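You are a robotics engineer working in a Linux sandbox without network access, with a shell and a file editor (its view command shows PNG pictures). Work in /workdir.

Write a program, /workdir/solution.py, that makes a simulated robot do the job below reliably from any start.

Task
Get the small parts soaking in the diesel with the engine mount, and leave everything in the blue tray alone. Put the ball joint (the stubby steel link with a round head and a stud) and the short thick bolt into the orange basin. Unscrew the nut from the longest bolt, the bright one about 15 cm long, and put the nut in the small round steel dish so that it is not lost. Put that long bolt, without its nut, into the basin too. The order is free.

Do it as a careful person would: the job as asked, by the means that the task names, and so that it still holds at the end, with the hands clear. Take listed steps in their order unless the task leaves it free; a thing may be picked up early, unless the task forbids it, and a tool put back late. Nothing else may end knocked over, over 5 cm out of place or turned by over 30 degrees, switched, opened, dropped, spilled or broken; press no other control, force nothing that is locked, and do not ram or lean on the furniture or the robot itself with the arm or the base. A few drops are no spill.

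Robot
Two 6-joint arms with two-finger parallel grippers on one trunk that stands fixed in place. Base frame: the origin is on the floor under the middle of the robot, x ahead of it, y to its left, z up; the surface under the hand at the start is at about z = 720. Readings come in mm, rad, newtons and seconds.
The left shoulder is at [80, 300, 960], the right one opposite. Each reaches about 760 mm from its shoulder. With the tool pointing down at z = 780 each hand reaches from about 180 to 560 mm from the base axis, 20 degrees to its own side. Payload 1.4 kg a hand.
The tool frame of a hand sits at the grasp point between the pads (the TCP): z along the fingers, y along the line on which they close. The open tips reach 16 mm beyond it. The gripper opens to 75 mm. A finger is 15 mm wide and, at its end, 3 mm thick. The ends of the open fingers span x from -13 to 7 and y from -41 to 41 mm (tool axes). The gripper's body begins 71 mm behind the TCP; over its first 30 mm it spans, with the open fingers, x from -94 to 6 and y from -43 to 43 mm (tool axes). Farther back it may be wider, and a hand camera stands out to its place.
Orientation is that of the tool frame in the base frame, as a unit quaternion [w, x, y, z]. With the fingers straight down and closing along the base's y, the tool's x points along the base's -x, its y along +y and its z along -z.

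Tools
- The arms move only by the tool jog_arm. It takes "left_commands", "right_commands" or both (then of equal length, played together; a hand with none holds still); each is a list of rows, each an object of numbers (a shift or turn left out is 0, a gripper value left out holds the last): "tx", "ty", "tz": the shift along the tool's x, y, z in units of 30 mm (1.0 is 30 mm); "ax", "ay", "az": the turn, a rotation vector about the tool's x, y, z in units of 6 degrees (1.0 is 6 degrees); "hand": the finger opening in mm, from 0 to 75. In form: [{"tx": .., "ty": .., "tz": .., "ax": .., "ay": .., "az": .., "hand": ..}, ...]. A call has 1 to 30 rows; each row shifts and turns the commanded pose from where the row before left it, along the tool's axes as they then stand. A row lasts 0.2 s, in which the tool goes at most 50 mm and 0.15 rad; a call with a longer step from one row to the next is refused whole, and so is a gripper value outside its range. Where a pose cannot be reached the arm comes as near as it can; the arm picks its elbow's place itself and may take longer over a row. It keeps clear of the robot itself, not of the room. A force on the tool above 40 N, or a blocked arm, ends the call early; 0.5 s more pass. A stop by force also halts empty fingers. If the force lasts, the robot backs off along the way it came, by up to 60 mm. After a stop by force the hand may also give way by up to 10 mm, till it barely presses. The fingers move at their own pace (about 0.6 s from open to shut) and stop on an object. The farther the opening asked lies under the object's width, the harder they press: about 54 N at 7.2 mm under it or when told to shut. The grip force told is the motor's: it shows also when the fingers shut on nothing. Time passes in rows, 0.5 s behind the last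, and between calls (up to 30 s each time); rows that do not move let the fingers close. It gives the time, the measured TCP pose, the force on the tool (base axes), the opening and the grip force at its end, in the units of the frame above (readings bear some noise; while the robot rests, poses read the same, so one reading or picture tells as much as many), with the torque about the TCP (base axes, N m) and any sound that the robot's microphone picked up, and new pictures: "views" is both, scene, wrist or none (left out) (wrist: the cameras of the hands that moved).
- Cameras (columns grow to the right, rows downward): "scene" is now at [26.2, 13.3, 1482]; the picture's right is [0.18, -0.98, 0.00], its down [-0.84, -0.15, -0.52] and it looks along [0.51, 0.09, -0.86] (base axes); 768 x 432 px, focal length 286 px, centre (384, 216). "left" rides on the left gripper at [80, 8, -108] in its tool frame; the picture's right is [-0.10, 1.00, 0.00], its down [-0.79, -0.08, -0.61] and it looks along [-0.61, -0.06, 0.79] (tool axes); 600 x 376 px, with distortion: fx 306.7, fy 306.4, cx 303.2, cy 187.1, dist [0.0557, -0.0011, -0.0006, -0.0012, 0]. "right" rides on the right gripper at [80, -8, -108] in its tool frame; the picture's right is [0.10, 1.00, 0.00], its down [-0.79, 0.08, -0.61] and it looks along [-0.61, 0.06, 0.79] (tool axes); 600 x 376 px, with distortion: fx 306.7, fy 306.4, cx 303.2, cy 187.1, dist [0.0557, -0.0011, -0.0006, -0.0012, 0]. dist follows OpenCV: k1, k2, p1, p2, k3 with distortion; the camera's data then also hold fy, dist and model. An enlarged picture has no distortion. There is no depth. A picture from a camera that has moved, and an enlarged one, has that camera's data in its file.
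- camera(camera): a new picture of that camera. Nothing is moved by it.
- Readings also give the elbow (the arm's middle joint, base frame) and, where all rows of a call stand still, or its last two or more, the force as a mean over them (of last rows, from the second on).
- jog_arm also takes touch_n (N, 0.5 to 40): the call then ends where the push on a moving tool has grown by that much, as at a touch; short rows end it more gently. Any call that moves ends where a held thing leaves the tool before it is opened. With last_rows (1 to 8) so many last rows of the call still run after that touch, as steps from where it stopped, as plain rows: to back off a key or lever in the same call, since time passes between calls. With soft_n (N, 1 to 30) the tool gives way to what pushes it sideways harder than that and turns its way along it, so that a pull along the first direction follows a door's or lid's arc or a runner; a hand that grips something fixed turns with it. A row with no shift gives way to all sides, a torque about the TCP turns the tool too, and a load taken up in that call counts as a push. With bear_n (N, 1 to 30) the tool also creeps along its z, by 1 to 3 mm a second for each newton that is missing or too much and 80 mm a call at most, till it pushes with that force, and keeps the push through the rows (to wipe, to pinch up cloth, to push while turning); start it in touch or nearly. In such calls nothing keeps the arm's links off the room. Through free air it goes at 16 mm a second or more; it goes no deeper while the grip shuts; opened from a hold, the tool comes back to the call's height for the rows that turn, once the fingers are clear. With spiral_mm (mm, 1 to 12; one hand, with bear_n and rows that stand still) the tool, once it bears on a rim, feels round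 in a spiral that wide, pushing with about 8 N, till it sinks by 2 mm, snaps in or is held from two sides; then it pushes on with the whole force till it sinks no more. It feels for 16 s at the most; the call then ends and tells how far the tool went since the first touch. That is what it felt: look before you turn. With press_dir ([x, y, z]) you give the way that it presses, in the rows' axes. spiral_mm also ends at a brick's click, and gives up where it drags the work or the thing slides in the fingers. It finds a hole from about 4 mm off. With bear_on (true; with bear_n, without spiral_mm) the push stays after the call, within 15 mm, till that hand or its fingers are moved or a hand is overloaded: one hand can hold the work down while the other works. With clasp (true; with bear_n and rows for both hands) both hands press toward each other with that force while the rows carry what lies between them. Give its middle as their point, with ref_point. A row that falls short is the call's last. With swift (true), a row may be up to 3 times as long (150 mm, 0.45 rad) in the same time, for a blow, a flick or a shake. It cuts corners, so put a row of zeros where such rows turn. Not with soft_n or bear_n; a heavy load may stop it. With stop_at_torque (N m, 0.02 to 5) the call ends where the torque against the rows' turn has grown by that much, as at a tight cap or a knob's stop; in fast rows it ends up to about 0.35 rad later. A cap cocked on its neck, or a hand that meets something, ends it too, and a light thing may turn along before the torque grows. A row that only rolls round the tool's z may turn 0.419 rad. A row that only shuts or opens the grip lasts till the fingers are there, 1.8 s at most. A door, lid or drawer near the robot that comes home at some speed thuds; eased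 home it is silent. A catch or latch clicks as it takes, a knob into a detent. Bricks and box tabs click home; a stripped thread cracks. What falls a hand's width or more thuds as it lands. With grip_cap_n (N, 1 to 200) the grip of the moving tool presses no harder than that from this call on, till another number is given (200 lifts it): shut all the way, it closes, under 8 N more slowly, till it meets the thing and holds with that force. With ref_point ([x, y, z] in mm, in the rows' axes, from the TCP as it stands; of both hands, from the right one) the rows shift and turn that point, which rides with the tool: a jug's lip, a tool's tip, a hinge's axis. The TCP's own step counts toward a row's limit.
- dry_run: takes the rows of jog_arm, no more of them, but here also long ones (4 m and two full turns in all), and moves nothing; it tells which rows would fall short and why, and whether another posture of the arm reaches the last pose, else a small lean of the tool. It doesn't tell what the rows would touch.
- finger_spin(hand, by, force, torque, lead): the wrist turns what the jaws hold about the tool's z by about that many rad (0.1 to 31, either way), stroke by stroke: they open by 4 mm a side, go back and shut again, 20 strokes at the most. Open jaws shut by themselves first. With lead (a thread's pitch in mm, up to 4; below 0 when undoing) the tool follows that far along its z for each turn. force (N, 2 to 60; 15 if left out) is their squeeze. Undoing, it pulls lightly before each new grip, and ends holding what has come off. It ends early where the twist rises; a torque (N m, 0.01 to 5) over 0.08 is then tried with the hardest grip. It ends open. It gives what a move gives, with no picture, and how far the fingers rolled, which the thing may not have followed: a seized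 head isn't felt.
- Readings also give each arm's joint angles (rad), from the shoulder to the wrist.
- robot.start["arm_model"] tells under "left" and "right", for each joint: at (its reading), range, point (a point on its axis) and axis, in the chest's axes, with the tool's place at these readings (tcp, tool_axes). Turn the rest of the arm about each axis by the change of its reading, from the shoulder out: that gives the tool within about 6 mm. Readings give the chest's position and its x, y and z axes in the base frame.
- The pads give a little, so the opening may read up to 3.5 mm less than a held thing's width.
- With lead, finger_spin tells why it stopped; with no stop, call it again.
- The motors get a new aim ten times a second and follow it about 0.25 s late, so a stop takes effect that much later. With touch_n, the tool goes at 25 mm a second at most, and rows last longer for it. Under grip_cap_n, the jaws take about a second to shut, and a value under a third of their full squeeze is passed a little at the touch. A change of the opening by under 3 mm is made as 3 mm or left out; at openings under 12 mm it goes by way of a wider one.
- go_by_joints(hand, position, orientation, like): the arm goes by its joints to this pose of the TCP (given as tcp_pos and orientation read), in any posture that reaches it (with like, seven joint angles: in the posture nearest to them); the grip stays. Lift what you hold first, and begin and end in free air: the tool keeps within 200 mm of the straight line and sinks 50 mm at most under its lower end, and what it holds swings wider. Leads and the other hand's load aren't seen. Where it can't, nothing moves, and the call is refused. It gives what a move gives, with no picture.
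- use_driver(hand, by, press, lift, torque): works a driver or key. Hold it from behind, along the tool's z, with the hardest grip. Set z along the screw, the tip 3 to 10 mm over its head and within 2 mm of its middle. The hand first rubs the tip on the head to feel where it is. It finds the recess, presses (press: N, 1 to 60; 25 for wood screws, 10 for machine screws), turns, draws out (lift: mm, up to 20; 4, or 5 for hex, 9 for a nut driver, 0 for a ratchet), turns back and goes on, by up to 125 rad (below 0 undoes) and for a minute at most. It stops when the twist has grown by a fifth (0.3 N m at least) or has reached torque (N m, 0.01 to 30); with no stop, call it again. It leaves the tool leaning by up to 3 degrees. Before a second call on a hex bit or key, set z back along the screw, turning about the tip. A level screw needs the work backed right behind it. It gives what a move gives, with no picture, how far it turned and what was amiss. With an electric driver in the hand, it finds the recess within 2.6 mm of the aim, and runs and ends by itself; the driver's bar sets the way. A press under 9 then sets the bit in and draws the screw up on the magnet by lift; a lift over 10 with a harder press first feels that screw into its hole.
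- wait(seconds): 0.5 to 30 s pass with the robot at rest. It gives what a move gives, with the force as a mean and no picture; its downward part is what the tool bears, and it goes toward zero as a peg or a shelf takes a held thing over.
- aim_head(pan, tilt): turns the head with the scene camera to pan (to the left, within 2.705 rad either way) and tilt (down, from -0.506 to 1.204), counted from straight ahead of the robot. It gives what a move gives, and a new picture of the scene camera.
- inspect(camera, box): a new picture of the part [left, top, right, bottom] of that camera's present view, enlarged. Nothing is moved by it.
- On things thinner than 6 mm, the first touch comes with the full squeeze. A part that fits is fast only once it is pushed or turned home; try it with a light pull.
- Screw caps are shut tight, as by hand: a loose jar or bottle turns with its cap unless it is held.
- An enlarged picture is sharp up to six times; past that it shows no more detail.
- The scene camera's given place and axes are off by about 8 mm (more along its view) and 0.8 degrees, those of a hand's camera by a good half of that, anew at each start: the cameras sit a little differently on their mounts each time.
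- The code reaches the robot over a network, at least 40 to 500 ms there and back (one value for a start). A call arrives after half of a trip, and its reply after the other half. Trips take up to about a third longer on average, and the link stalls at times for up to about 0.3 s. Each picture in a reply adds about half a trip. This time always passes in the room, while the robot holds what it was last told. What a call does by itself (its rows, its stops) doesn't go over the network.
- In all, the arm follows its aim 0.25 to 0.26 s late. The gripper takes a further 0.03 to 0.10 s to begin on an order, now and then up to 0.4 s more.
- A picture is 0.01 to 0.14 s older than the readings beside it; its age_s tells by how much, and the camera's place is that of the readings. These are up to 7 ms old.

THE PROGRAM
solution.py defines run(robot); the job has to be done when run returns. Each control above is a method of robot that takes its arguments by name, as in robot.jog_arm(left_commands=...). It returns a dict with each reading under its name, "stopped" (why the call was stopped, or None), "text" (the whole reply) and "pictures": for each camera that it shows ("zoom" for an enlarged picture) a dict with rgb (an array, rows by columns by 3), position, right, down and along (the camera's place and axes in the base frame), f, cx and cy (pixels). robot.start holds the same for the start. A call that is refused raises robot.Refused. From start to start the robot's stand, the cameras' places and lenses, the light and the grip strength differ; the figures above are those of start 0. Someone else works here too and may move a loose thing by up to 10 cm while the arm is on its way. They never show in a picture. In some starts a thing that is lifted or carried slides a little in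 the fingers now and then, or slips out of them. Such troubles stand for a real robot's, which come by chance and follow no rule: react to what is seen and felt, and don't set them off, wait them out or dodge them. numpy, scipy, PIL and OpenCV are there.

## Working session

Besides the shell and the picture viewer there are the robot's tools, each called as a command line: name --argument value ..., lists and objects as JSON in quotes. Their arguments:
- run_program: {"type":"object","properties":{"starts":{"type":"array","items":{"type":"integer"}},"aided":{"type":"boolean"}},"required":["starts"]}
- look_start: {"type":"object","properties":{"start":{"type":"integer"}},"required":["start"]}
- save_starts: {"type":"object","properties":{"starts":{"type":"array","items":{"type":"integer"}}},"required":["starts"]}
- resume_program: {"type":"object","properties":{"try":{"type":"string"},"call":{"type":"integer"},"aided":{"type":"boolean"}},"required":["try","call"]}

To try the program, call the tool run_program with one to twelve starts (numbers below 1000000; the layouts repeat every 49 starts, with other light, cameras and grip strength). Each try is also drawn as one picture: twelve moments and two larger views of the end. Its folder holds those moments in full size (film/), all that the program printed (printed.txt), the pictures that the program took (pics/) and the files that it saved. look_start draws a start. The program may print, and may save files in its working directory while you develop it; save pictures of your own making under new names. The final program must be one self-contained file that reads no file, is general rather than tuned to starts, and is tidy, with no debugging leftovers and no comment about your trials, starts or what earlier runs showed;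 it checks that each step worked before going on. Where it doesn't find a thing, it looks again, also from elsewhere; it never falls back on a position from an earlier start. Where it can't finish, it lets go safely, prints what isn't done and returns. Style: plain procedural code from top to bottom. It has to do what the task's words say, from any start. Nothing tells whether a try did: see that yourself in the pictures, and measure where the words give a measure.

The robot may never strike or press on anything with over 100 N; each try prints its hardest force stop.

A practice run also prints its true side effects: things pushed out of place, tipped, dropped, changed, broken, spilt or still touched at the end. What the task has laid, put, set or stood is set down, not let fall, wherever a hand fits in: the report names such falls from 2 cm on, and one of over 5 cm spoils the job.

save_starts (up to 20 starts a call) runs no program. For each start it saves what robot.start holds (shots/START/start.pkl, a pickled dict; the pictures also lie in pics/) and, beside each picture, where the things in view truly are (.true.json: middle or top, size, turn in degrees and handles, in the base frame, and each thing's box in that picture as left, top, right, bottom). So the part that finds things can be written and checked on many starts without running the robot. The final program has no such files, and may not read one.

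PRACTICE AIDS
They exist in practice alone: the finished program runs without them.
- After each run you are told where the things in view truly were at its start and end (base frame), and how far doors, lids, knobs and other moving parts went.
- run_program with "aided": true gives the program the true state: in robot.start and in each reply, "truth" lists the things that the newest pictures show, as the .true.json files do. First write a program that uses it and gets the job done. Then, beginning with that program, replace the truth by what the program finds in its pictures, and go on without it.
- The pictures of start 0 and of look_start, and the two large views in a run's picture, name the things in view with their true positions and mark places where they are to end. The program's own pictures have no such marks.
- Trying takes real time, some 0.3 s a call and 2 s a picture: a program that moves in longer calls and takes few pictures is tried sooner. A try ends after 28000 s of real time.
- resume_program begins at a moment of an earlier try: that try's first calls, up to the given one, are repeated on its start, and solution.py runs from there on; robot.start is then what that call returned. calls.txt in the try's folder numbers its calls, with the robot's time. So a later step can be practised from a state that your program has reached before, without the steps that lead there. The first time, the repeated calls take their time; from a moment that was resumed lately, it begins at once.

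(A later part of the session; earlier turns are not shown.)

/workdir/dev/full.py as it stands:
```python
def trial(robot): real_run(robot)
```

```bash
cd /workdir; ls; wc -l src/*.py dev/hooks.py dev/full.py; cat dev/build.sh; cat src/10_head.py src/20_arm.py
```

```text
__pycache__
dev
pics
runs
shots
solution.py
src
start0
  132 src/10_head.py
  271 src/20_arm.py
  219 src/30_cam.py
  170 src/40_find.py
  124 src/50_handle.py
  133 src/60_nut.py
   76 src/80_begin.py
   46 dev/hooks.py
    1 dev/full.py
 1172 total
#!/bin/bash
# build.sh trial.py : development build
cd /workdir
cat src/*.py | sed 's/^def run(robot)/def real_run(robot)/' > dev/prog.py
cat dev/hooks.py >> dev/prog.py
cat dev/prog.py $1 > solution.py
python3 -m py_compile solution.py
"""Puts the ball joint, the short bolt and the long bolt in the basin, and the long bolt's nut in the dish.

Lengths are in mm.  A pose is a 4 x 4 matrix in the base frame.
"""
from itertools import product

import cv2
import numpy as np
from scipy.ndimage import map_coordinates
from scipy.optimize import least_squares
from scipy.spatial.transform import Rotation

BENCH = 720.0
BENCH_AREA = np.array([250, 750, -560, 560])
HANDS = ("left", "right")
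SIDE = {"left": 1, "right": -1}
OTHER = {"left": "right", "right": "left"}
DOWN = np.diag([-1.0, 1.0, -1.0])
UP = np.array([0.0, 0.0, 1.0])
POSE_SCALE = np.array([1, 1, 1, 0.005, 0.005, 0.005])

# The gripper in its tool frame; a finger's y counts outward from its pad.
TIP = 16.0
WRIST_SAG = 0.014
FINGERTIP = np.array([(6, 6.3, -4.3), (6, 2.8, 15.7), (6, 0, 15.7), (-4.6, 0, 15.7), (-14.7, 0.1, 5.7), (-28.7, 0.9, -10.3)])
FINGER_HULL = np.array([(7, -1, 17), (7, 4, 17), (-6, -1, 17), (9, 34, -71), (9, -1, -71), (-94, -1, -71)])
BODY_HULL = np.array([(x, y, -68) for x in (10, -94) for y in (-80, 80)])

# The vessels' walls as (radius, height over the bench), and the engine mount as blocks behind its front plate.
BASIN_WALL = [(85, 4), (98, 9), (120, 19), (140, 31), (180, 75), (215, 137)]
DISH_WALL = [(66, 3), (74, 42)]
MOUNT_BLOCKS = np.array([[(0, -42, 0), (58, 42, 70)], [(0, -64, 55), (84, 64, 142)]], float)

# The parts as round pieces (from, to, radius, finish) in their own plane, x pointing to the threaded tip;
# the height of that plane when they lie on the bench; where along x they are gripped; their middle.
BOLT = [((-73, 0), (-66.5, 0), 9.3, "hex"), ((-66.5, 0), (45, 0), 5, "smooth"), ((45, 0), (73, 0), 5, "thread")]
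PARTS = {
    "long bolt": {"pieces": BOLT + [((45, 0), (53.4, 0), 9.3, "hex")], "height": 8.5, "grip": -45, "middle": (0, 0, 0)},
    "bare bolt": {"pieces": BOLT, "height": 7, "grip": -45, "middle": (0, 0, 0)},
    "short bolt": {"pieces": [((-21, 0), (-14.5, 0), 9.3, "hex"), ((-14.5, 0), (-2, 0), 5, "smooth"),
                              ((-2, 0), (21, 0), 5, "thread")], "height": 7, "grip": 3, "middle": (0, 0, 0)},
    "ball joint": {"pieces": [((0, -12), (0, -7), 11.5, "black"), ((0, -7), (0, 12), 13.5, "black"),
                              ((0, 12), (0, 16), 10, "black"), ((0, 16), (0, 32), 5.7, "smooth"),
                              ((0, 32), (0, 49), 4.5, "thread"), ((0, 37), (0, 45), 7.6, "hex"),
                              ((10, 0), (27, 0), 6.5, "smooth"), ((27, 0), (58, 0), 5, "thread"),
                              ((37, 0), (45, 0), 8.7, "hex")], "height": 11, "grip": 40, "middle": (18, 10, 0)},
    "nut": {"pieces": [((-1, 0), (1, 0), 8, "hex")], "height": 5, "grip": 0, "middle": (0, 0, 0)},
}
# A finish's grey, and the strength and relative width of its highlight.
FINISHES = {"smooth": (45, 140, 0.45), "thread": (45, 0, 1), "black": (25, 0, 1), "hex": (55, 105, 0.55)}
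NUT_WIDTH, THREAD_PITCH = 17.0, 1.5

# The right tool in the long bolt's frame when it holds the bolt from the side, its camera towards the head.
SIDE_GRIP = np.array([[-1.0, 0, 0, -10], [0, 0, -1, 4], [0, -1, 0, 0], [0, 0, 0, 1]])

# Where the parts are to lie in the basin, in the mount's axes: in front of its plate, clear of the emery paper.
SOAKING_PLACES = {"bare bolt": (-19, 0), "short bolt": (-44, 14), "ball joint": (-52, -30)}

# Views of the bench beside the basin: x and y from the basin's middle, z, and the tool's yaw, pitch and lean.
CALIBRATION_POSES = [(-240, 330, 820, 0, 0, 0), (-220, 330, 930, 0, 10, 0), (-190, 400, 860, -70, 0, 0),
                     (-190, 330, 880, 70, 0, 0), (-210, 420, 880, 0, -15, 25), (-210, 290, 900, 0, -15, -25),
                     (-225, -260, 870, -135, -28, -52)]

# What the program has read, measured and done so far; filled by run().
S = {}


class Setback(Exception):
    """A step did not work."""


# ---------------------------------------------------------------- geometry

def turn(vector):
    return cv2.Rodrigues(np.asarray(vector, float))[0]


def turn_of(matrix):
    return Rotation.from_matrix(matrix).as_rotvec()


def about(axis, degrees):
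    return turn(np.eye(3)["xyz".index(axis)] * np.radians(degrees))


def frame(place=(0, 0, 0), axes=np.eye(3)):
    pose = np.eye(4)
    pose[:3, :3], pose[:3, 3] = axes, place
    return pose


def inverse(pose):
    return frame(-pose[:3, :3].T @ pose[:3, 3], pose[:3, :3].T)


def carry(pose, points):
    return np.asarray(points, float) @ pose[:3, :3].T + pose[:3, 3]


def shifted(pose, shift):
    return frame(pose[:3, 3] + shift, pose[:3, :3])


def backed(pose, distance):
    return pose @ frame((0, 0, -distance))


def nudged(pose, change):
    """The pose shifted by change[:3] and turned about its own origin by change[3:]."""
    return frame(pose[:3, 3] + change[:3], turn(change[3:]) @ pose[:3, :3])


def change_between(a, b):
    return np.r_[b[:3, 3] - a[:3, 3], turn_of(b[:3, :3] @ a[:3, :3].T)]


def distance(a, b):
    return np.linalg.norm(a[:3, 3] - b[:3, 3])


def degrees_between(a, b):
    return np.degrees(np.linalg.norm(change_between(a, b)[3:]))


def unit(vectors):
    return vectors / np.linalg.norm(vectors, axis=-1, keepdims=True)


def heading(vector):
    return np.degrees(np.arctan2(vector[1], vector[0]))


# ---------------------------------------------------------------- arm model

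def chain(hand, joints, errors=np.zeros(14)):
    """The tool's pose, the joints' axes and the joints' places.

    The errors are those of the joints' zeros, of the shoulder's place and lean, and the wrist's sag.
    """
    model = S["model"][hand]
    angles = joints + errors[:7] - model["at"]
    angles[4] += errors[13] * np.sin(joints[1] + joints[3] + joints[4])
    axes, places = np.zeros((7, 3)), np.zeros((7, 3))
    rotation, shift = turn(errors[10:13]), S["chest"] + errors[7:10]
    for i in range(7):
        axes[i], places[i] = rotation @ model["axis"][i], rotation @ model["point"][i] + shift
        rotation = rotation @ turn(model["axis"][i] * angles[i])
        shift = places[i] - rotation @ model["point"][i]
    return frame(rotation @ model["tcp"] + shift, rotation @ model["tool_axes"].T), axes, places


def posture(hand, pose, seed=None, spare=0.1):
    """Joint angles that reach the pose with some travel to spare, or None."""
    model = S["model"][hand]
    if np.linalg.norm(carry(pose, (-44, 0, -165)) - S["chest"] - model["point"][1]) > 620:
        return None
    low, high = model["range"].T + np.outer([1, -1], spare * (np.arange(7) != 2))
    low[3] += 0.3 + 2 * spare
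    joints = np.array([0, 0.6, 0, 1.6, 0.5, 1.57, 0]) if seed is None else seed
    for _ in range(25):
        tool, axes, places = chain(hand, joints, S["errors"][hand])
        miss = change_between(tool, pose) * [1, 1, 1, 200, 200, 200]
        if np.linalg.norm(miss) < 0.1:
            return joints
        rate = np.vstack([np.cross(axes, tool[:3, 3] - places).T, 200 * axes.T])
        step = rate.T @ np.linalg.solve(rate @ rate.T + 25 * np.eye(6), miss)
        joints, before = np.clip(joints + step * min(1, 0.5 / np.abs(step).max()), low, high), joints
        if np.abs(joints - before).max() < 1e-5:
            break
    return None


def joints_of(hand):
    return np.array(S["reading"][hand + "_joint angles"])


def opening(hand):
    return S["reading"][hand + "_gripper_width"]


def read_pose(hand):
    w, x, y, z = S["reading"][hand + "_orientation"]
    return frame(S["reading"][hand + "_tcp_pos"], Rotation.from_quat([x, y, z, w]).as_matrix())


def correction(hand, joints, errors):
    """What takes the pose that the motors report to the pose that the hand really has."""
    return chain(hand, joints, errors)[0] @ inverse(chain(hand, joints)[0])


def hand_pose(hand):
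    return correction(hand, joints_of(hand), S["errors"][hand]) @ read_pose(hand)


def held_pose(hand):
    return hand_pose(hand) @ S["in hand"][hand]


# ---------------------------------------------------------------- clearance

def strut(a, b, radius, end_radius=None):
    """Balls (x, y, z, radius) that fill a rod from a to b."""
    count = 2 + int(np.linalg.norm(np.subtract(b, a)) / max(radius, 12))
    return np.linspace([*a, radius], [*b, end_radius or radius], count)


def placed(pose, balls):
    return np.c_[carry(pose, balls[:, :3]), balls[:, 3]]


def part_balls(name):
    return np.vstack([strut((*start, 0), (*end, 0), radius) for start, end, radius, _ in PARTS[name]["pieces"]])


def load_balls(hand):
    """What the hand holds, in its tool frame."""
    name = S["held"][hand]
    return placed(S["in hand"][hand], part_balls(name)) if name else np.zeros((0, 4))


def gripper_balls(hand, width):
    rods = [strut((-8, -28, -86), (-8, 28, -86), 17), strut((-80, -28, -86), (-80, 28, -86), 17),
            strut((-44, 0, -110), (-44, 0, -165), 36), strut((-15, 0, -120), (80, 0, -118), 10),
            [[88, 8 * SIDE[hand], -118, 22]]]
    for side in (1, -1):
        tip, root = side * (width / 2 + 2), side * (width / 2 + 16)
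        rods += [strut((3, tip, 12), (-6, root, -62), 3.5, 14), strut((-3, tip, 12), (-72, root, -62), 3.5, 14),
                 strut((-6, root, -62), (-78, root, -62), 14), strut((-8, 28 * side, -86), (-80, 28 * side, -86), 17)]
    return np.vstack(rods)


def arm_balls(hand, joints, in_tool):
    """The forearm and the wrist in this posture, with balls that ride on the tool."""
    tool, _, places = chain(hand, joints, S["errors"][hand])
    wrist = carry(tool, (-44, 0, -165))
    return np.vstack([placed(tool, in_tool), strut(places[3], places[4], 45),
                      strut(places[4], places[5], 40), strut(wrist, wrist + 1.5 * (places[5] - wrist), 36)])


def gap_to_bowl(balls, middle, profile):
    """Distances of balls from a wall of revolution, given as (radius, height) corners."""
    points = np.c_[np.linalg.norm(balls[:, :2] - middle, axis=1), balls[:, 2] - BENCH][:, None]
    start, along = np.array(profile[:-1], float), np.diff(profile, axis=0)
    part = np.clip(((points - start) * along).sum(2) / (along ** 2).sum(1), 0, 1)
    return np.linalg.norm(points - start - part[..., None] * along, axis=2).min(1) - balls[:, 3]


def gap_to_mount(balls):
    inside = carry(inverse(S["mount"]), balls[:, :3])
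    gaps = [np.linalg.norm(np.maximum(np.maximum(low - inside, inside - high), 0), axis=1) for low, high in MOUNT_BLOCKS]
    return np.min(gaps, axis=0) - balls[:, 3]


def gap_between(some, others):
    return (np.linalg.norm(some[:, None, :3] - others[:, :3], axis=2) - some[:, 3:] - others[:, 3]).min()


def floor_under(points):
    """The height of the bench, or of a vessel's floor, under these points."""
    floor = np.zeros(len(points))
    for middle, profile in ((S["basin"], BASIN_WALL[:4]), (S["dish"], DISH_WALL[:1])):
        floor += np.interp(np.linalg.norm(points[:, :2] - middle, axis=1), *zip(*profile), right=0)
    return BENCH + floor


def clearance(balls):
    """The least distance of the balls from the room; fingertips and parts may come down to the floor."""
    bulky = balls[balls[:, 3] >= 14]
    return min(gap_to_mount(balls).min(), gap_to_bowl(balls, S["dish"], DISH_WALL).min(),
               gap_to_bowl(balls, S["basin"], BASIN_WALL[3:]).min() - 5,
               (bulky[:, 2] - bulky[:, 3] - floor_under(bulky)).min() + 5)


def room_at(hand, pose, in_tool):
    """The arm's clearance with the tool at this pose; far below zero if it is out of reach."""
    joints = posture(hand, pose)
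    return -1000 if joints is None else clearance(arm_balls(hand, joints, in_tool))


# ---------------------------------------------------------------- motion

def act(tool, **arguments):
    try:
        reply = getattr(S["robot"], tool)(**arguments)
    except S["robot"].Refused as refusal:
        raise Setback("%s was refused: %s" % (tool, refusal))
    if "left_tcp_pos" in reply:
        S["reading"] = reply
    return reply


def follow(hand, poses, pace, grip=None, swift=False):
    """Sets the grip, then leads the command through these poses, as the motors count them."""
    rows, aim = [] if grip is None else [{"hand": float(grip)}], S["aim"][hand]
    for pose in poses:
        change = change_between(aim, pose)
        count = int(max(np.linalg.norm(change[:3]) / pace, np.linalg.norm(change[3:]) / (0.42 if swift else 0.13))) + 1
        for _ in range(count):
            step = np.r_[change[:3] @ aim[:3, :3] / 30, np.degrees(change[3:]) @ aim[:3, :3] / 6] / count
            rows.append(dict(zip(("tx", "ty", "tz", "ax", "ay", "az"), step.tolist())))
            aim = nudged(aim, change / count)
    rows.append({"tz": 0.0})
    for first in range(0, len(rows), 30):
        stopped = act("jog_arm", **{hand + "_commands": rows[first:first + 30]}, swift=swift)["stopped"]
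        if stopped:
            S["aim"][hand] = read_pose(hand)
            raise Setback("the %s hand was stopped: %s" % (hand, stopped))
    astray = distance(read_pose(hand), aim) > 25 or degrees_between(read_pose(hand), aim) > 4
    S["aim"][hand] = read_pose(hand) if astray else aim


def as_read(hand, poses):
    """What the motors will report along this path of true poses."""
    joints, path = joints_of(hand), []
    for pose in poses:
        joints = posture(hand, pose, joints, spare=0.02)
        if joints is None:
            raise Setback("the %s hand cannot reach a pose that it needs" % hand)
        path.append(inverse(correction(hand, joints, S["errors"][hand])) @ pose)
    return path


def settle(hand, pose, within):
    """Takes up the lag of the soft joints, and keeps the allowance for the moves that follow."""
    wanted = as_read(hand, [pose])[0]
    for _ in range(4):
        if distance(read_pose(hand), wanted) < within and degrees_between(read_pose(hand), wanted) < 1.2:
            break
        follow(hand, [nudged(S["aim"][hand], 0.85 * change_between(read_pose(hand), wanted))], 15)
    S["aim"][hand] = wanted


def line(hand, pose, pace=25, within=None, grip=None):
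    follow(hand, as_read(hand, [pose]), pace, grip)
    if within:
        settle(hand, pose, within)


def set_grip(hand, width):
    follow(hand, [], 1, width)
    return opening(hand)


def sweep(stops):
    return np.vstack([np.linspace(a, b, 2 + int(np.abs(b - a).max() / 0.075))[1:] for a, b in zip(stops, stops[1:])])


def raised(hand, joints, height):
    """The posture with the tool raised to the height, drawn in towards the shoulder if it has to be."""
    pose = chain(hand, joints, S["errors"][hand])[0]
    inward = unit((S["model"][hand]["point"][0] - pose[:3, 3]) * [1, 1, 0])
    for share, slant in product((1, 0.7, 0.4), (0, 0.3, 0.7)):
        found = posture(hand, shifted(pose, share * max(0, height - pose[2, 3]) * (UP + slant * inward)), joints, 0.03)
        if found is not None:
            return found
    return joints


def drawn_in(joints):
    """The posture with the shoulder drawn back and the tool's pitch kept as far as it can be."""
    return np.r_[joints[0], 0.15, 0, 1.7, np.clip(joints[[1, 3, 4]].sum() - 1.85, -1.4, 1.4), joints[5:]]


def travel(hand, pose, within=None):
    """Swings the arm to the pose by the lowest way that keeps it and its load well clear of everything."""
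    start, end, other = joints_of(hand), posture(hand, pose, spare=0.03), OTHER[hand]
    if end is None:
        raise Setback("the %s hand cannot reach a pose that it needs" % hand)
    in_tool, other_tool = (np.vstack([gripper_balls(h, opening(h)), load_balls(h)]) for h in (hand, other))
    other_arm = arm_balls(other, joints_of(other), other_tool)

    def room(joints):
        balls = arm_balls(hand, joints, in_tool)
        return min(clearance(balls), gap_between(balls, other_arm), (balls[:, 2] - balls[:, 3]).min() - BENCH + 15)

    ends, ways = [(room(joints), chain(hand, joints)[0]) for joints in (start, end)], []
    for height, tuck in [(0, 0), (810, 0), (860, 0), (900, 0), (940, 0), (980, 0), (1020, 0), (940, 1), (0, 1)]:
        over = [raised(hand, joints, height) for joints in (start, end)]
        way = sweep([start, over[0], *[drawn_in(joints) for joints in over * tuck], over[1], end])
        path = [chain(hand, joints)[0] for joints in way]
        spare = min(room(joints) - min(45, *[gap - 5 + 0.3 * distance(at, tool) for gap, at in ends])
                    for joints, tool in zip(way, path))
        ways.append((spare, path))
        if spare >= 0:
            break
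    spare, path = max(ways, key=lambda entry: entry[0])
    note("travel", hand, len(ways), spare, [round(e[0]) for e in ends])
    if spare < -12:
        raise Setback("there is no clear way for the %s hand" % hand)
    follow(hand, path, 45)
    if within:
        settle(hand, pose, within)


def parking_pose(hand):
    return frame((300, 520 * SIDE[hand], 960), about("z", 45 * SIDE[hand]) @ DOWN)


def park(hand):
    if distance(hand_pose(hand), parking_pose(hand)) > 40:
        travel(hand, parking_pose(hand))
```

```bash
cd /workdir; cat src/30_cam.py
```

```text
# ---------------------------------------------------------------- cameras

def view_from(picture):
    axes = np.array([picture["right"], picture["down"], picture["along"]], float).T
    return {"rgb": picture["rgb"], "pose": frame(picture["position"], turn(turn_of(axes))),
            "focal": np.array([picture["f"], picture.get("fy", picture["f"])]),
            "centre": np.array([picture["cx"], picture["cy"]]), "dist": picture.get("dist")}


def pixels(view, points):
    seen = carry(inverse(view["pose"]), points)
    flat = seen[..., :2] / np.maximum(seen[..., 2:], 1e-3)
    if view["dist"] is not None:
        k1, k2, p1, p2, _ = view["dist"]
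        x, y = np.clip(flat[..., 0], -2, 2), np.clip(flat[..., 1], -2, 2)
        r2 = x * x + y * y
        gain = 1 + r2 * (k1 + r2 * k2)
        flat = np.stack([x * gain + 2 * p1 * x * y + p2 * (r2 + 2 * x * x),
                         y * gain + p1 * (r2 + 2 * y * y) + 2 * p2 * x * y], -1)
    return flat * view["focal"] + view["centre"]


def on_level(pose, rays, height):
    """Where rays, given in a camera's own axes, meet the level plane at this height."""
    rays = rays @ pose[:3, :3].T
    return pose[:3, 3] + rays * ((height - pose[2, 3]) / rays[..., 2:])


def plain_view(camera):
    """The camera's lens and its best known pose, without a new picture."""
    pose = nudged(S["lens"]["scene"]["pose"], S["head_error"]) if camera == "scene" else hand_pose(camera) @ S["eye"][camera]
    return dict(S["lens"][camera], pose=pose)


def look(camera, points=None):
    """A new picture; with points, the enlarged part of the camera's view that holds them."""
    plain = plain_view(camera)
    if points is None:
        picture = act("camera", camera=camera)["pictures"][camera]
    else:
        size = np.array(plain["rgb"].shape[1::-1])
        spots = pixels(plain, points)
        low, high = np.clip(spots.min(0), 0, size), np.clip(spots.max(0), 0, size)
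        half = size / 2 * np.clip(((high - low) / size).max(), 1 / 6, 1)
        middle = np.clip((low + high) / 2, half, size - half)
        box = np.r_[middle - half, middle + half].round().astype(int).tolist()
        picture = act("inspect", camera=camera, box=box)["pictures"]["zoom"]
    view = dict(view_from(picture), pose=plain["pose"], camera=camera)
    view["free"] = np.full(view["rgb"].shape[:2], 255, np.uint8)
    if camera != "scene":
        for side in (1, -1):
            finger = (FINGER_HULL + [0, opening(camera) / 2, 0]) * [1, side, 1]
            corners = pixels(view, carry(hand_pose(camera), finger)).astype(np.int32)
            cv2.fillConvexPoly(view["free"], cv2.convexHull(corners), 0)
        body = pixels(view, carry(hand_pose(camera), BODY_HULL)).astype(np.int32)
        cv2.fillConvexPoly(view["free"], cv2.convexHull(body), 0)
    return view


def area_around(middle, reach):
    return np.array([middle[0] - reach, middle[0] + reach, middle[1] - reach, middle[1] + reach]).round()


def corners_of(area, height):
    return [(x, y, height) for x in area[:2] for y in area[2:]]


def area_grid(area, height, step):
    x, y = np.meshgrid(np.arange(area[0], area[1], step), np.arange(area[2], area[3], step), indexing="ij")
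    return np.stack([x, y, np.full_like(x, height)], -1)


def plan_view(views, area, height, step):
    """The pictures as seen from straight above (rows along x, columns along y), and where they show anything."""
    grid = area_grid(area, height, float(step))
    image, seen = np.zeros(grid.shape, np.uint8), np.zeros(grid.shape[:2], bool)
    for view in views:
        spots = pixels(view, grid).astype(np.float32)
        fineness = np.median(np.linalg.norm(np.diff(spots[::8, ::8], axis=1), axis=2)) / 8
        rgb = cv2.GaussianBlur(view["rgb"], (0, 0), max(0.3, 0.4 * fineness))
        free = cv2.remap(view["free"], spots, None, cv2.INTER_LINEAR) == 255
        image[free] = cv2.remap(rgb, spots, None, cv2.INTER_LINEAR)[free]
        seen |= free
    return image, seen


def brightness(rgb):
    return np.log(cv2.cvtColor(rgb, cv2.COLOR_RGB2GRAY).astype(np.float32) + 15)


def blur(image, width):
    return cv2.GaussianBlur(image, (0, 0), width)


def blur_seen(image, seen, width):
    weight = seen.astype(np.float32)
    return blur(image * weight, width) / np.maximum(blur(weight, width), 1e-3)


def peak(scores):
    return np.array(np.unravel_index(scores.argmax(), scores.shape))


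# ---------------------------------------------------------------- calibration

def fingertip_shift(hand):
    """How far the fingertips appear from where they should, in the tool's axes."""
    tool = hand_pose(hand)
    view = look(hand, carry(tool, [(0, y, z) for y in (-52, 52) for z in (-5, 25)]))
    light = blur(brightness(view["rgb"]), 1.0)
    reach = int(0.1 * view["focal"][0])
    slope_v, slope_u = (np.pad(slope, 3 * reach) for slope in np.gradient(light))
    outlines, normals, spots = [], [], []
    for side in (1, -1):
        corners = (FINGERTIP + [0, opening(hand) / 2, 0]) * [1, side, 1]
        marks = np.vstack([np.linspace(a, b, 6, endpoint=False) for a, b in zip(corners, corners[1:])] + [corners[-1]])
        along = unit(np.diff(pixels(view, carry(tool, marks)), axis=0))
        outlines.append((marks[1:] + marks[:-1]) / 2)
        normals.append(side * along[:, ::-1] * [-1, 1])
        expected, score = pixels(view, carry(tool, outlines[-1])), 0
        for (u, v), normal in zip(expected.round().astype(int) + 2 * reach, normals[-1]):
            window = np.s_[v:v + 2 * reach + 1, u:u + 2 * reach + 1]
            score = score + np.tanh(8 * (slope_u[window] * normal[0] + slope_v[window] * normal[1]))
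        spots.append(expected + peak(score)[::-1] - reach)
    outline, normal, spot = np.vstack(outlines), np.vstack(normals), np.vstack(spots)
    shift = least_squares(lambda d: (pixels(view, carry(tool, outline + d)) - spot).ravel(), np.zeros(3)).x
    across = pixels(view, carry(tool, outline + shift))[:, None] + normal[:, None] * np.arange(-5, 5.1, 0.25)[:, None]
    rise = np.gradient(map_coordinates(light, across[..., ::-1].transpose(2, 0, 1), order=1, mode="nearest"), axis=1)
    edge = across[np.arange(len(across)), rise.argmax(1)]
    return least_squares(lambda d: ((pixels(view, carry(tool, outline + d)) - edge) * normal).sum(1),
                         shift, loss="soft_l1").x


def stone_pattern(image, seen):
    light = brightness(image)
    return (blur_seen(light, seen, 1) - blur_seen(light, seen, 7)) * seen


def match_bench(view, pattern):
    """Rays of a hand camera and the spots of the bench's pattern that they show, or None."""
    first, half = view["pose"], 18
    for reach in (45, 6):
        image, seen = plan_view([view], BENCH_AREA, BENCH, 1)
        grid = area_grid(BENCH_AREA, BENCH, 1.0)
        seen &= np.linalg.norm(grid - view["pose"][:3, 3], axis=2) < 1.7 * (view["pose"][2, 3] - BENCH)
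        own = stone_pattern(image, seen)
        usable = cv2.erode(seen.astype(np.uint8), np.ones((2 * half + 1,) * 2), borderValue=0)
        cells = 12 * np.argwhere(usable[::12, ::12])
        padded, pairs = np.pad(pattern, half + reach), []
        for i, j in cells[::1 + len(cells) // 250]:
            window = padded[i:i + 2 * (half + reach) + 1, j:j + 2 * (half + reach) + 1]
            scores = cv2.matchTemplate(window, own[i - half:i + half + 1, j - half:j + half + 1], cv2.TM_CCOEFF_NORMED)
            a, b = peak(scores)
            if scores[a, b] > 0.5 and 0 < min(a, b) and max(a, b) < 2 * reach:
                fine = [(s[0] - s[2]) / (2 * (s[0] + s[2] - 2 * s[1]) - 1e-9)
                        for s in (scores[a - 1:a + 2, b], scores[a, b - 1:b + 2])]
                pairs.append((grid[i, j], grid[i, j] + [a + fine[0] - reach, b + fine[1] - reach, 0]))
        if len(pairs) < 20:
            return None
        here, there = np.array(pairs).transpose(1, 0, 2)
        agree = cv2.findHomography(here[:, :2], there[:, :2], cv2.RANSAC, 0.7 + reach / 25)[1].ravel() > 0
        if agree.sum() < 20:
            return None
        rays, spots = carry(inverse(view["pose"]), here[agree]), there[agree]
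        fit = least_squares(lambda d: np.r_[(on_level(nudged(first, d), rays, BENCH) - spots).ravel(), d / POSE_SCALE / 50],
                            np.zeros(6), x_scale=POSE_SCALE)
        view = dict(view, pose=nudged(first, fit.x))
    thin = 1 + len(rays) // 60
    return rays[::thin], spots[::thin]


def calibrate(tiles):
    """Measures the errors of the cameras' mounts and of the joints' zeros from views of the bench."""
    pattern, sights = stone_pattern(*plan_view(tiles, BENCH_AREA, BENCH, 1)), []
    head = plain_view("scene")["pose"]
    for hand in HANDS:
        side, shifts = SIDE[hand], []
        set_grip(hand, 75)
        for number, (x, y, z, yaw, pitch, lean) in enumerate(CALIBRATION_POSES):
            axes = about("x", lean * side) @ about("y", pitch) @ about("z", yaw * side) @ DOWN
            pose = frame((S["basin"][0] + x, S["basin"][1] + y * side, z), axes)
            if room_at(hand, pose, gripper_balls(hand, 75)) < 35:
                continue
            travel(hand, pose)
            if len(shifts) < 3:
                shifts.append(fingertip_shift(hand))
            match = match_bench(look(hand), pattern)
            if match:
                sights.append((hand, joints_of(hand), read_pose(hand), match[0], carry(inverse(head), match[1])))
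        if sum(sight[0] == hand for sight in sights) < 3:
            raise Setback("the %s camera cannot be matched to the bench" % hand)
        S["eye"][hand] = shifted(S["eye"][hand], -np.median(shifts, axis=0))
        park(hand)

    def unpack(errors, hand):
        own, at = errors[6:22] if hand == "left" else errors[22:38], S["model"][hand]["at"]
        arm = np.insert(own[:13], 2, 0) + np.r_[np.zeros(13), WRIST_SAG]
        arm[7:10] += chain(hand, at)[0][:3, 3] - chain(hand, at, arm)[0][:3, 3] + own[6:9]
        return arm, frame((6, 0, TIP), turn(own[13:])) @ frame((-6, 0, -TIP)) @ S["eye"][hand]

    def misfit(scaled):
        errors, misses = scaled * spread, [scaled]
        scene = nudged(head, errors[:6])
        for (hand, joints, read, rays, scene_rays), play in zip(sights, errors[38:].reshape(-1, 6)):
            arm, eye = unpack(errors, hand)
            pose = nudged(correction(hand, joints, arm) @ read, play) @ eye
            misses.append((on_level(pose, rays, BENCH) - on_level(scene, scene_rays, BENCH))[:, :2].ravel() / 0.7)
        return np.concatenate(misses)

    per_hand = [0.008] * 3 + [0.035] * 3 + [1] * 3 + [0.008, 0.008, 0.001, 0.004] + [0.006] * 3
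    spread = np.r_[[7] * 3, [0.01] * 3, per_hand * 2, ([0.8] * 3 + [0.002] * 3) * len(sights)]
    errors = least_squares(misfit, np.zeros(len(spread)), max_nfev=6).x * spread
    S["head_error"] = errors[:6]
    for hand in HANDS:
        S["errors"][hand], S["eye"][hand] = unpack(errors, hand)
    for tile in tiles:
        tile["pose"] = plain_view("scene")["pose"]
```

```bash
cd /workdir; cat src/40_find.py
```

```text
# ---------------------------------------------------------------- finding things

def edge_field(light, floor=0.05):
    """Two channels that tell the direction of the edges, whichever side is the brighter."""
    along_x, along_y = np.gradient(light)
    strength = along_x ** 2 + along_y ** 2 + floor ** 2
    return np.dstack([(along_x ** 2 - along_y ** 2) / strength, 2 * along_x * along_y / strength])


def correlate(image, template):
    """The sum of products for the template's middle at each pixel."""
    half = template.shape[0] // 2
    padded = cv2.copyMakeBorder(image, half, half, half, half, cv2.BORDER_CONSTANT)
    return cv2.matchTemplate(padded, template.astype(np.float32), cv2.TM_CCORR)


def ring_score(image, seen, radius):
    """For each pixel, the share of a circle round it that runs along edges."""
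    x, y = np.mgrid[-radius - 4:radius + 5, -radius - 4:radius + 5]
    weight, angle = np.exp(-(np.hypot(x, y) - radius) ** 2 / 2), 2 * np.arctan2(y, x)
    field = edge_field(blur(brightness(image), 0.7)) * cv2.erode(seen.astype(np.uint8), np.ones((5, 5)))[..., None]
    return correlate(field, np.dstack([np.cos(angle), np.sin(angle)]) * (weight / weight.sum())[..., None])


def orange(image):
    red, green, blue = blur(image, 1).astype(np.float32).transpose(2, 0, 1) + 10
    return (red > 1.35 * green) & (red > 1.8 * blue)


def find_basin():
    """Finds the basin, and the engine mount in it unless the basin stands where it stood.  False if it is not seen."""
    area, (radius, height) = np.array([300, 1100, -600, 600]), BASIN_WALL[-1]
    image, seen = plan_view([look("scene")], area, BENCH + height, 2)
    x, y = np.mgrid[-110:111, -110:111]
    wall = (np.hypot(x, y) > 70) & (np.hypot(x, y) < 100)
    colour = correlate((orange(image) & seen).astype(np.float32), wall / wall.sum())
    if colour.max() < 0.3:
        return False
    area = area_around(area[::2] + 2 * peak(colour), 270)
    view = look("scene", corners_of(area_around(area[::2] + 270, 235), BENCH + height))
    image, seen = plan_view([view], area, BENCH + height, 1)
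    rim = np.minimum(ring_score(image, seen, radius + 5), ring_score(image, seen, radius - 5))[230:310, 230:310]
    basin = area[::2] + 230 + peak(rim)
    note("basin", basin, colour.max(), rim.max())
    if rim.max() < 0.2:
        return False
    if "basin" not in S or np.linalg.norm(basin - S["basin"]) > 3:
        score, mount = find_mount(view, basin)
        note("mount", score, mount[:2, 3] - basin, heading(mount[:, 0]))
        if score < 0.5:
            return False
        S.update(basin=basin, mount=mount)
    return True


def find_mount(view, basin):
    """The best fit of the bright top edges of the engine mount's two plates: its score and the mount's pose."""
    area = area_around(basin, 190)
    image, _ = plan_view([view], area, BENCH + MOUNT_BLOCKS[1, 1, 2], 1)
    (xx, xy), (_, yy) = map(np.gradient, np.gradient(blur(np.log(image.min(2).astype(np.float32) + 15), 1.8)))
    x, y, best = *np.mgrid[-105:106, -105:106], (0, 0, 0, 0)
    for yaw in range(-90, 90, 2):
        c, s = about("z", yaw)[:2, 0].tolist()
        ridges = np.clip(-20 * (c * c * xx + 2 * c * s * xy + s * s * yy), 0, 1)
        deep, wide = c * x + s * y, abs(c * y - s * x)
        lines = np.exp(-(deep - 3) ** 2) + np.exp(-(deep - 50) ** 2)
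        plates, beyond = lines * (wide < 60), lines * (abs(wide - 74) < 8)
        scores = correlate(cv2.dilate(ridges, np.ones((2, 2))), (plates - beyond) / plates.sum())[90:290, 90:290]
        best = max(best, (scores.max(), yaw, *(area[::2] + 90 + peak(scores))))
    return best[0], frame((*best[2:], BENCH), about("z", best[1]))


def find_dish(camera, area):
    """Finds the dish by its rim.  False if it is not seen."""
    radius, height = DISH_WALL[-1]
    view = look(camera, corners_of(area, BENCH + height) if camera == "scene" else None)
    image, seen = plan_view([view], area, BENCH + height, 1)
    scores = ring_score(image, seen & ~orange(image), radius)
    note("dish", camera, area[::2] + peak(scores), scores.max())
    if scores.max() < 0.25:
        return False
    S["dish"] = area[::2] + peak(scores)
    return True


def steel_features(light, seen=None):
    """Edge direction, darkness and highlights of a plan view at 0.5 mm a pixel, brought to 1 mm a pixel."""
    light = blur(light, 0.8)
    matt = cv2.morphologyEx(light, cv2.MORPH_OPEN, cv2.getStructuringElement(cv2.MORPH_ELLIPSE, (13, 13)))
    around = blur(matt, 20) if seen is None else blur_seen(matt, seen, 20)
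    features = np.dstack([edge_field(light), 1.5 * np.clip(around - matt, -0.3, 0.6), 2 * np.clip(light - matt - 0.3, 0, 0.8)])
    if seen is not None:
        features *= cv2.erode(seen.astype(np.uint8), np.ones((7, 7)))[..., None]
    return np.ascontiguousarray(blur(features, 1.8)[::2, ::2])


def sketch(name, axes, ray):
    """The features that a part with these axes shows in a plan view, when it is seen along the ray."""
    half = int(max(np.hypot(*end) for piece in PARTS[name]["pieces"] for end in piece[:2])) + 18
    spots = (area_grid([-half, half + 0.1] * 2, 0, 0.5) @ axes).astype(np.float32)
    grey, nearest, ray = np.zeros(spots.shape[:2]), np.full(spots.shape[:2], np.inf), ray @ axes
    for start, end, radius, finish in PARTS[name]["pieces"]:
        start, end = np.r_[start, 0], np.r_[end, 0]
        along = unit(end - start)
        sideways = unit(np.cross(along, ray))
        inward = np.cross(sideways, along)
        length, across, depth = ((spots - start) @ np.array([along, sideways, inward]).T).transpose(2, 0, 1)
        chord, slope = np.sqrt(np.maximum(radius ** 2 - across ** 2, 0)), ray @ along + 1e-6
        caps = -length / slope, (along @ (end - start) - length) / slope
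        wall = (-chord - depth) / (ray @ inward)
        enter = np.maximum(wall, np.minimum(*caps))
        hit = (enter < np.minimum((chord - depth) / (ray @ inward), np.maximum(*caps))) & (enter < nearest)
        dark, shine, width = FINISHES[finish]
        grey[hit] = dark + shine * np.exp(-(across[hit] / radius / width) ** 4) * (enter == wall)[hit]
        nearest[hit] = enter[hit]
    body = (nearest < np.inf).astype(np.float32)
    return steel_features(np.log(15 + np.where(body > 0, grey, 110 * (1 - 0.6 * blur(body, 6)))).astype(np.float32))


def find_part(name, views, area, allowed=None, like=None):
    """The best fit of a lying part in these pictures: its score and its pose.  With like, it lies about that way round."""
    height = BENCH + PARTS[name]["height"]
    image, seen = plan_view(views, area, height, 0.5)
    features, spots = steel_features(brightness(image), seen), area_grid(area, height, 1.0)
    allowed = np.ones(spots.shape[:2], bool) if allowed is None else allowed(spots)

    def fit(yaw, roll, cell, reach):
        window = np.s_[max(cell[0] - reach, 0):cell[0] + reach, max(cell[1] - reach, 0):cell[1] + reach]
        template = sketch(name, about("z", yaw) @ about("x", roll), unit(spots[cell] - views[0]["pose"][:3, 3]))
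        weight, own = np.minimum(1, 4 * blur(np.linalg.norm(template, axis=2), 2)), (template ** 2).sum()
        common, energy = correlate(features[window], template), correlate((features[window] ** 2).sum(2), weight)
        scores = common * (1.4 / (np.maximum(energy, 0) + own) + 0.3 / own) * allowed[window]
        return float(scores.max()), yaw, roll, tuple(peak(scores) + [window[0].start, window[1].start])

    step = 4 if name in ("long bolt", "bare bolt") else 10
    yaws, flips, rolls = range(0, 360, step), (0, 180), (0, 180) if name == "ball joint" else (0,)
    if like is not None:
        yaws, flips, rolls = heading(like[:, 0]) + np.arange(-40, 41, step), (0,), (0 if like[2, 2] > 0 else 180,)
    _, yaw, _, cell = max(fit(yaw, roll, tuple(np.array(allowed.shape) // 2), 1000) for yaw in yaws for roll in rolls)
    fits = [fit(yaw + flip + change, roll, cell, 130)
            for flip, roll, change in product(flips, rolls, np.linspace(-step, step, 7))]
    score, yaw, roll, cell = max(fits)
    note(name, "score", score, "at", spots[cell], "yaw", yaw % 360, "roll", roll,
         "next", max([0] + [f[0] for f in fits if abs(f[1] - yaw) > 90 or f[2] != roll]))
    return score, frame(spots[cell], about("z", yaw) @ about("x", roll))


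def survey():
    """Enlarged pictures of the bench within the arms' reach."""
    return [look("scene", corners_of([x, x + 250, y - 190, y + 190], BENCH)) for x in (500, 280) for y in (-360, 360, 0)]


def on_open_bench(spots):
    return np.linalg.norm(spots[..., :2] - S["basin"], axis=-1) > BASIN_WALL[-1][0] - 40


def locate(name):
    """The pose of a part that lies on the bench, or None."""
    for hand in HANDS:
        if not S["held"][hand]:
            park(hand)
    if name in S["last seen"]:
        area = area_around(S["last seen"][name][:2, 3], 120)
        score, pose = find_part(name, [look("scene", corners_of(area, BENCH))], area, on_open_bench)
        if score > 0.5:
            return pose
    score, pose = find_part(name, survey(), np.array([280, 700, -540, 540]), on_open_bench)
    return pose if score > 0.45 else None
```

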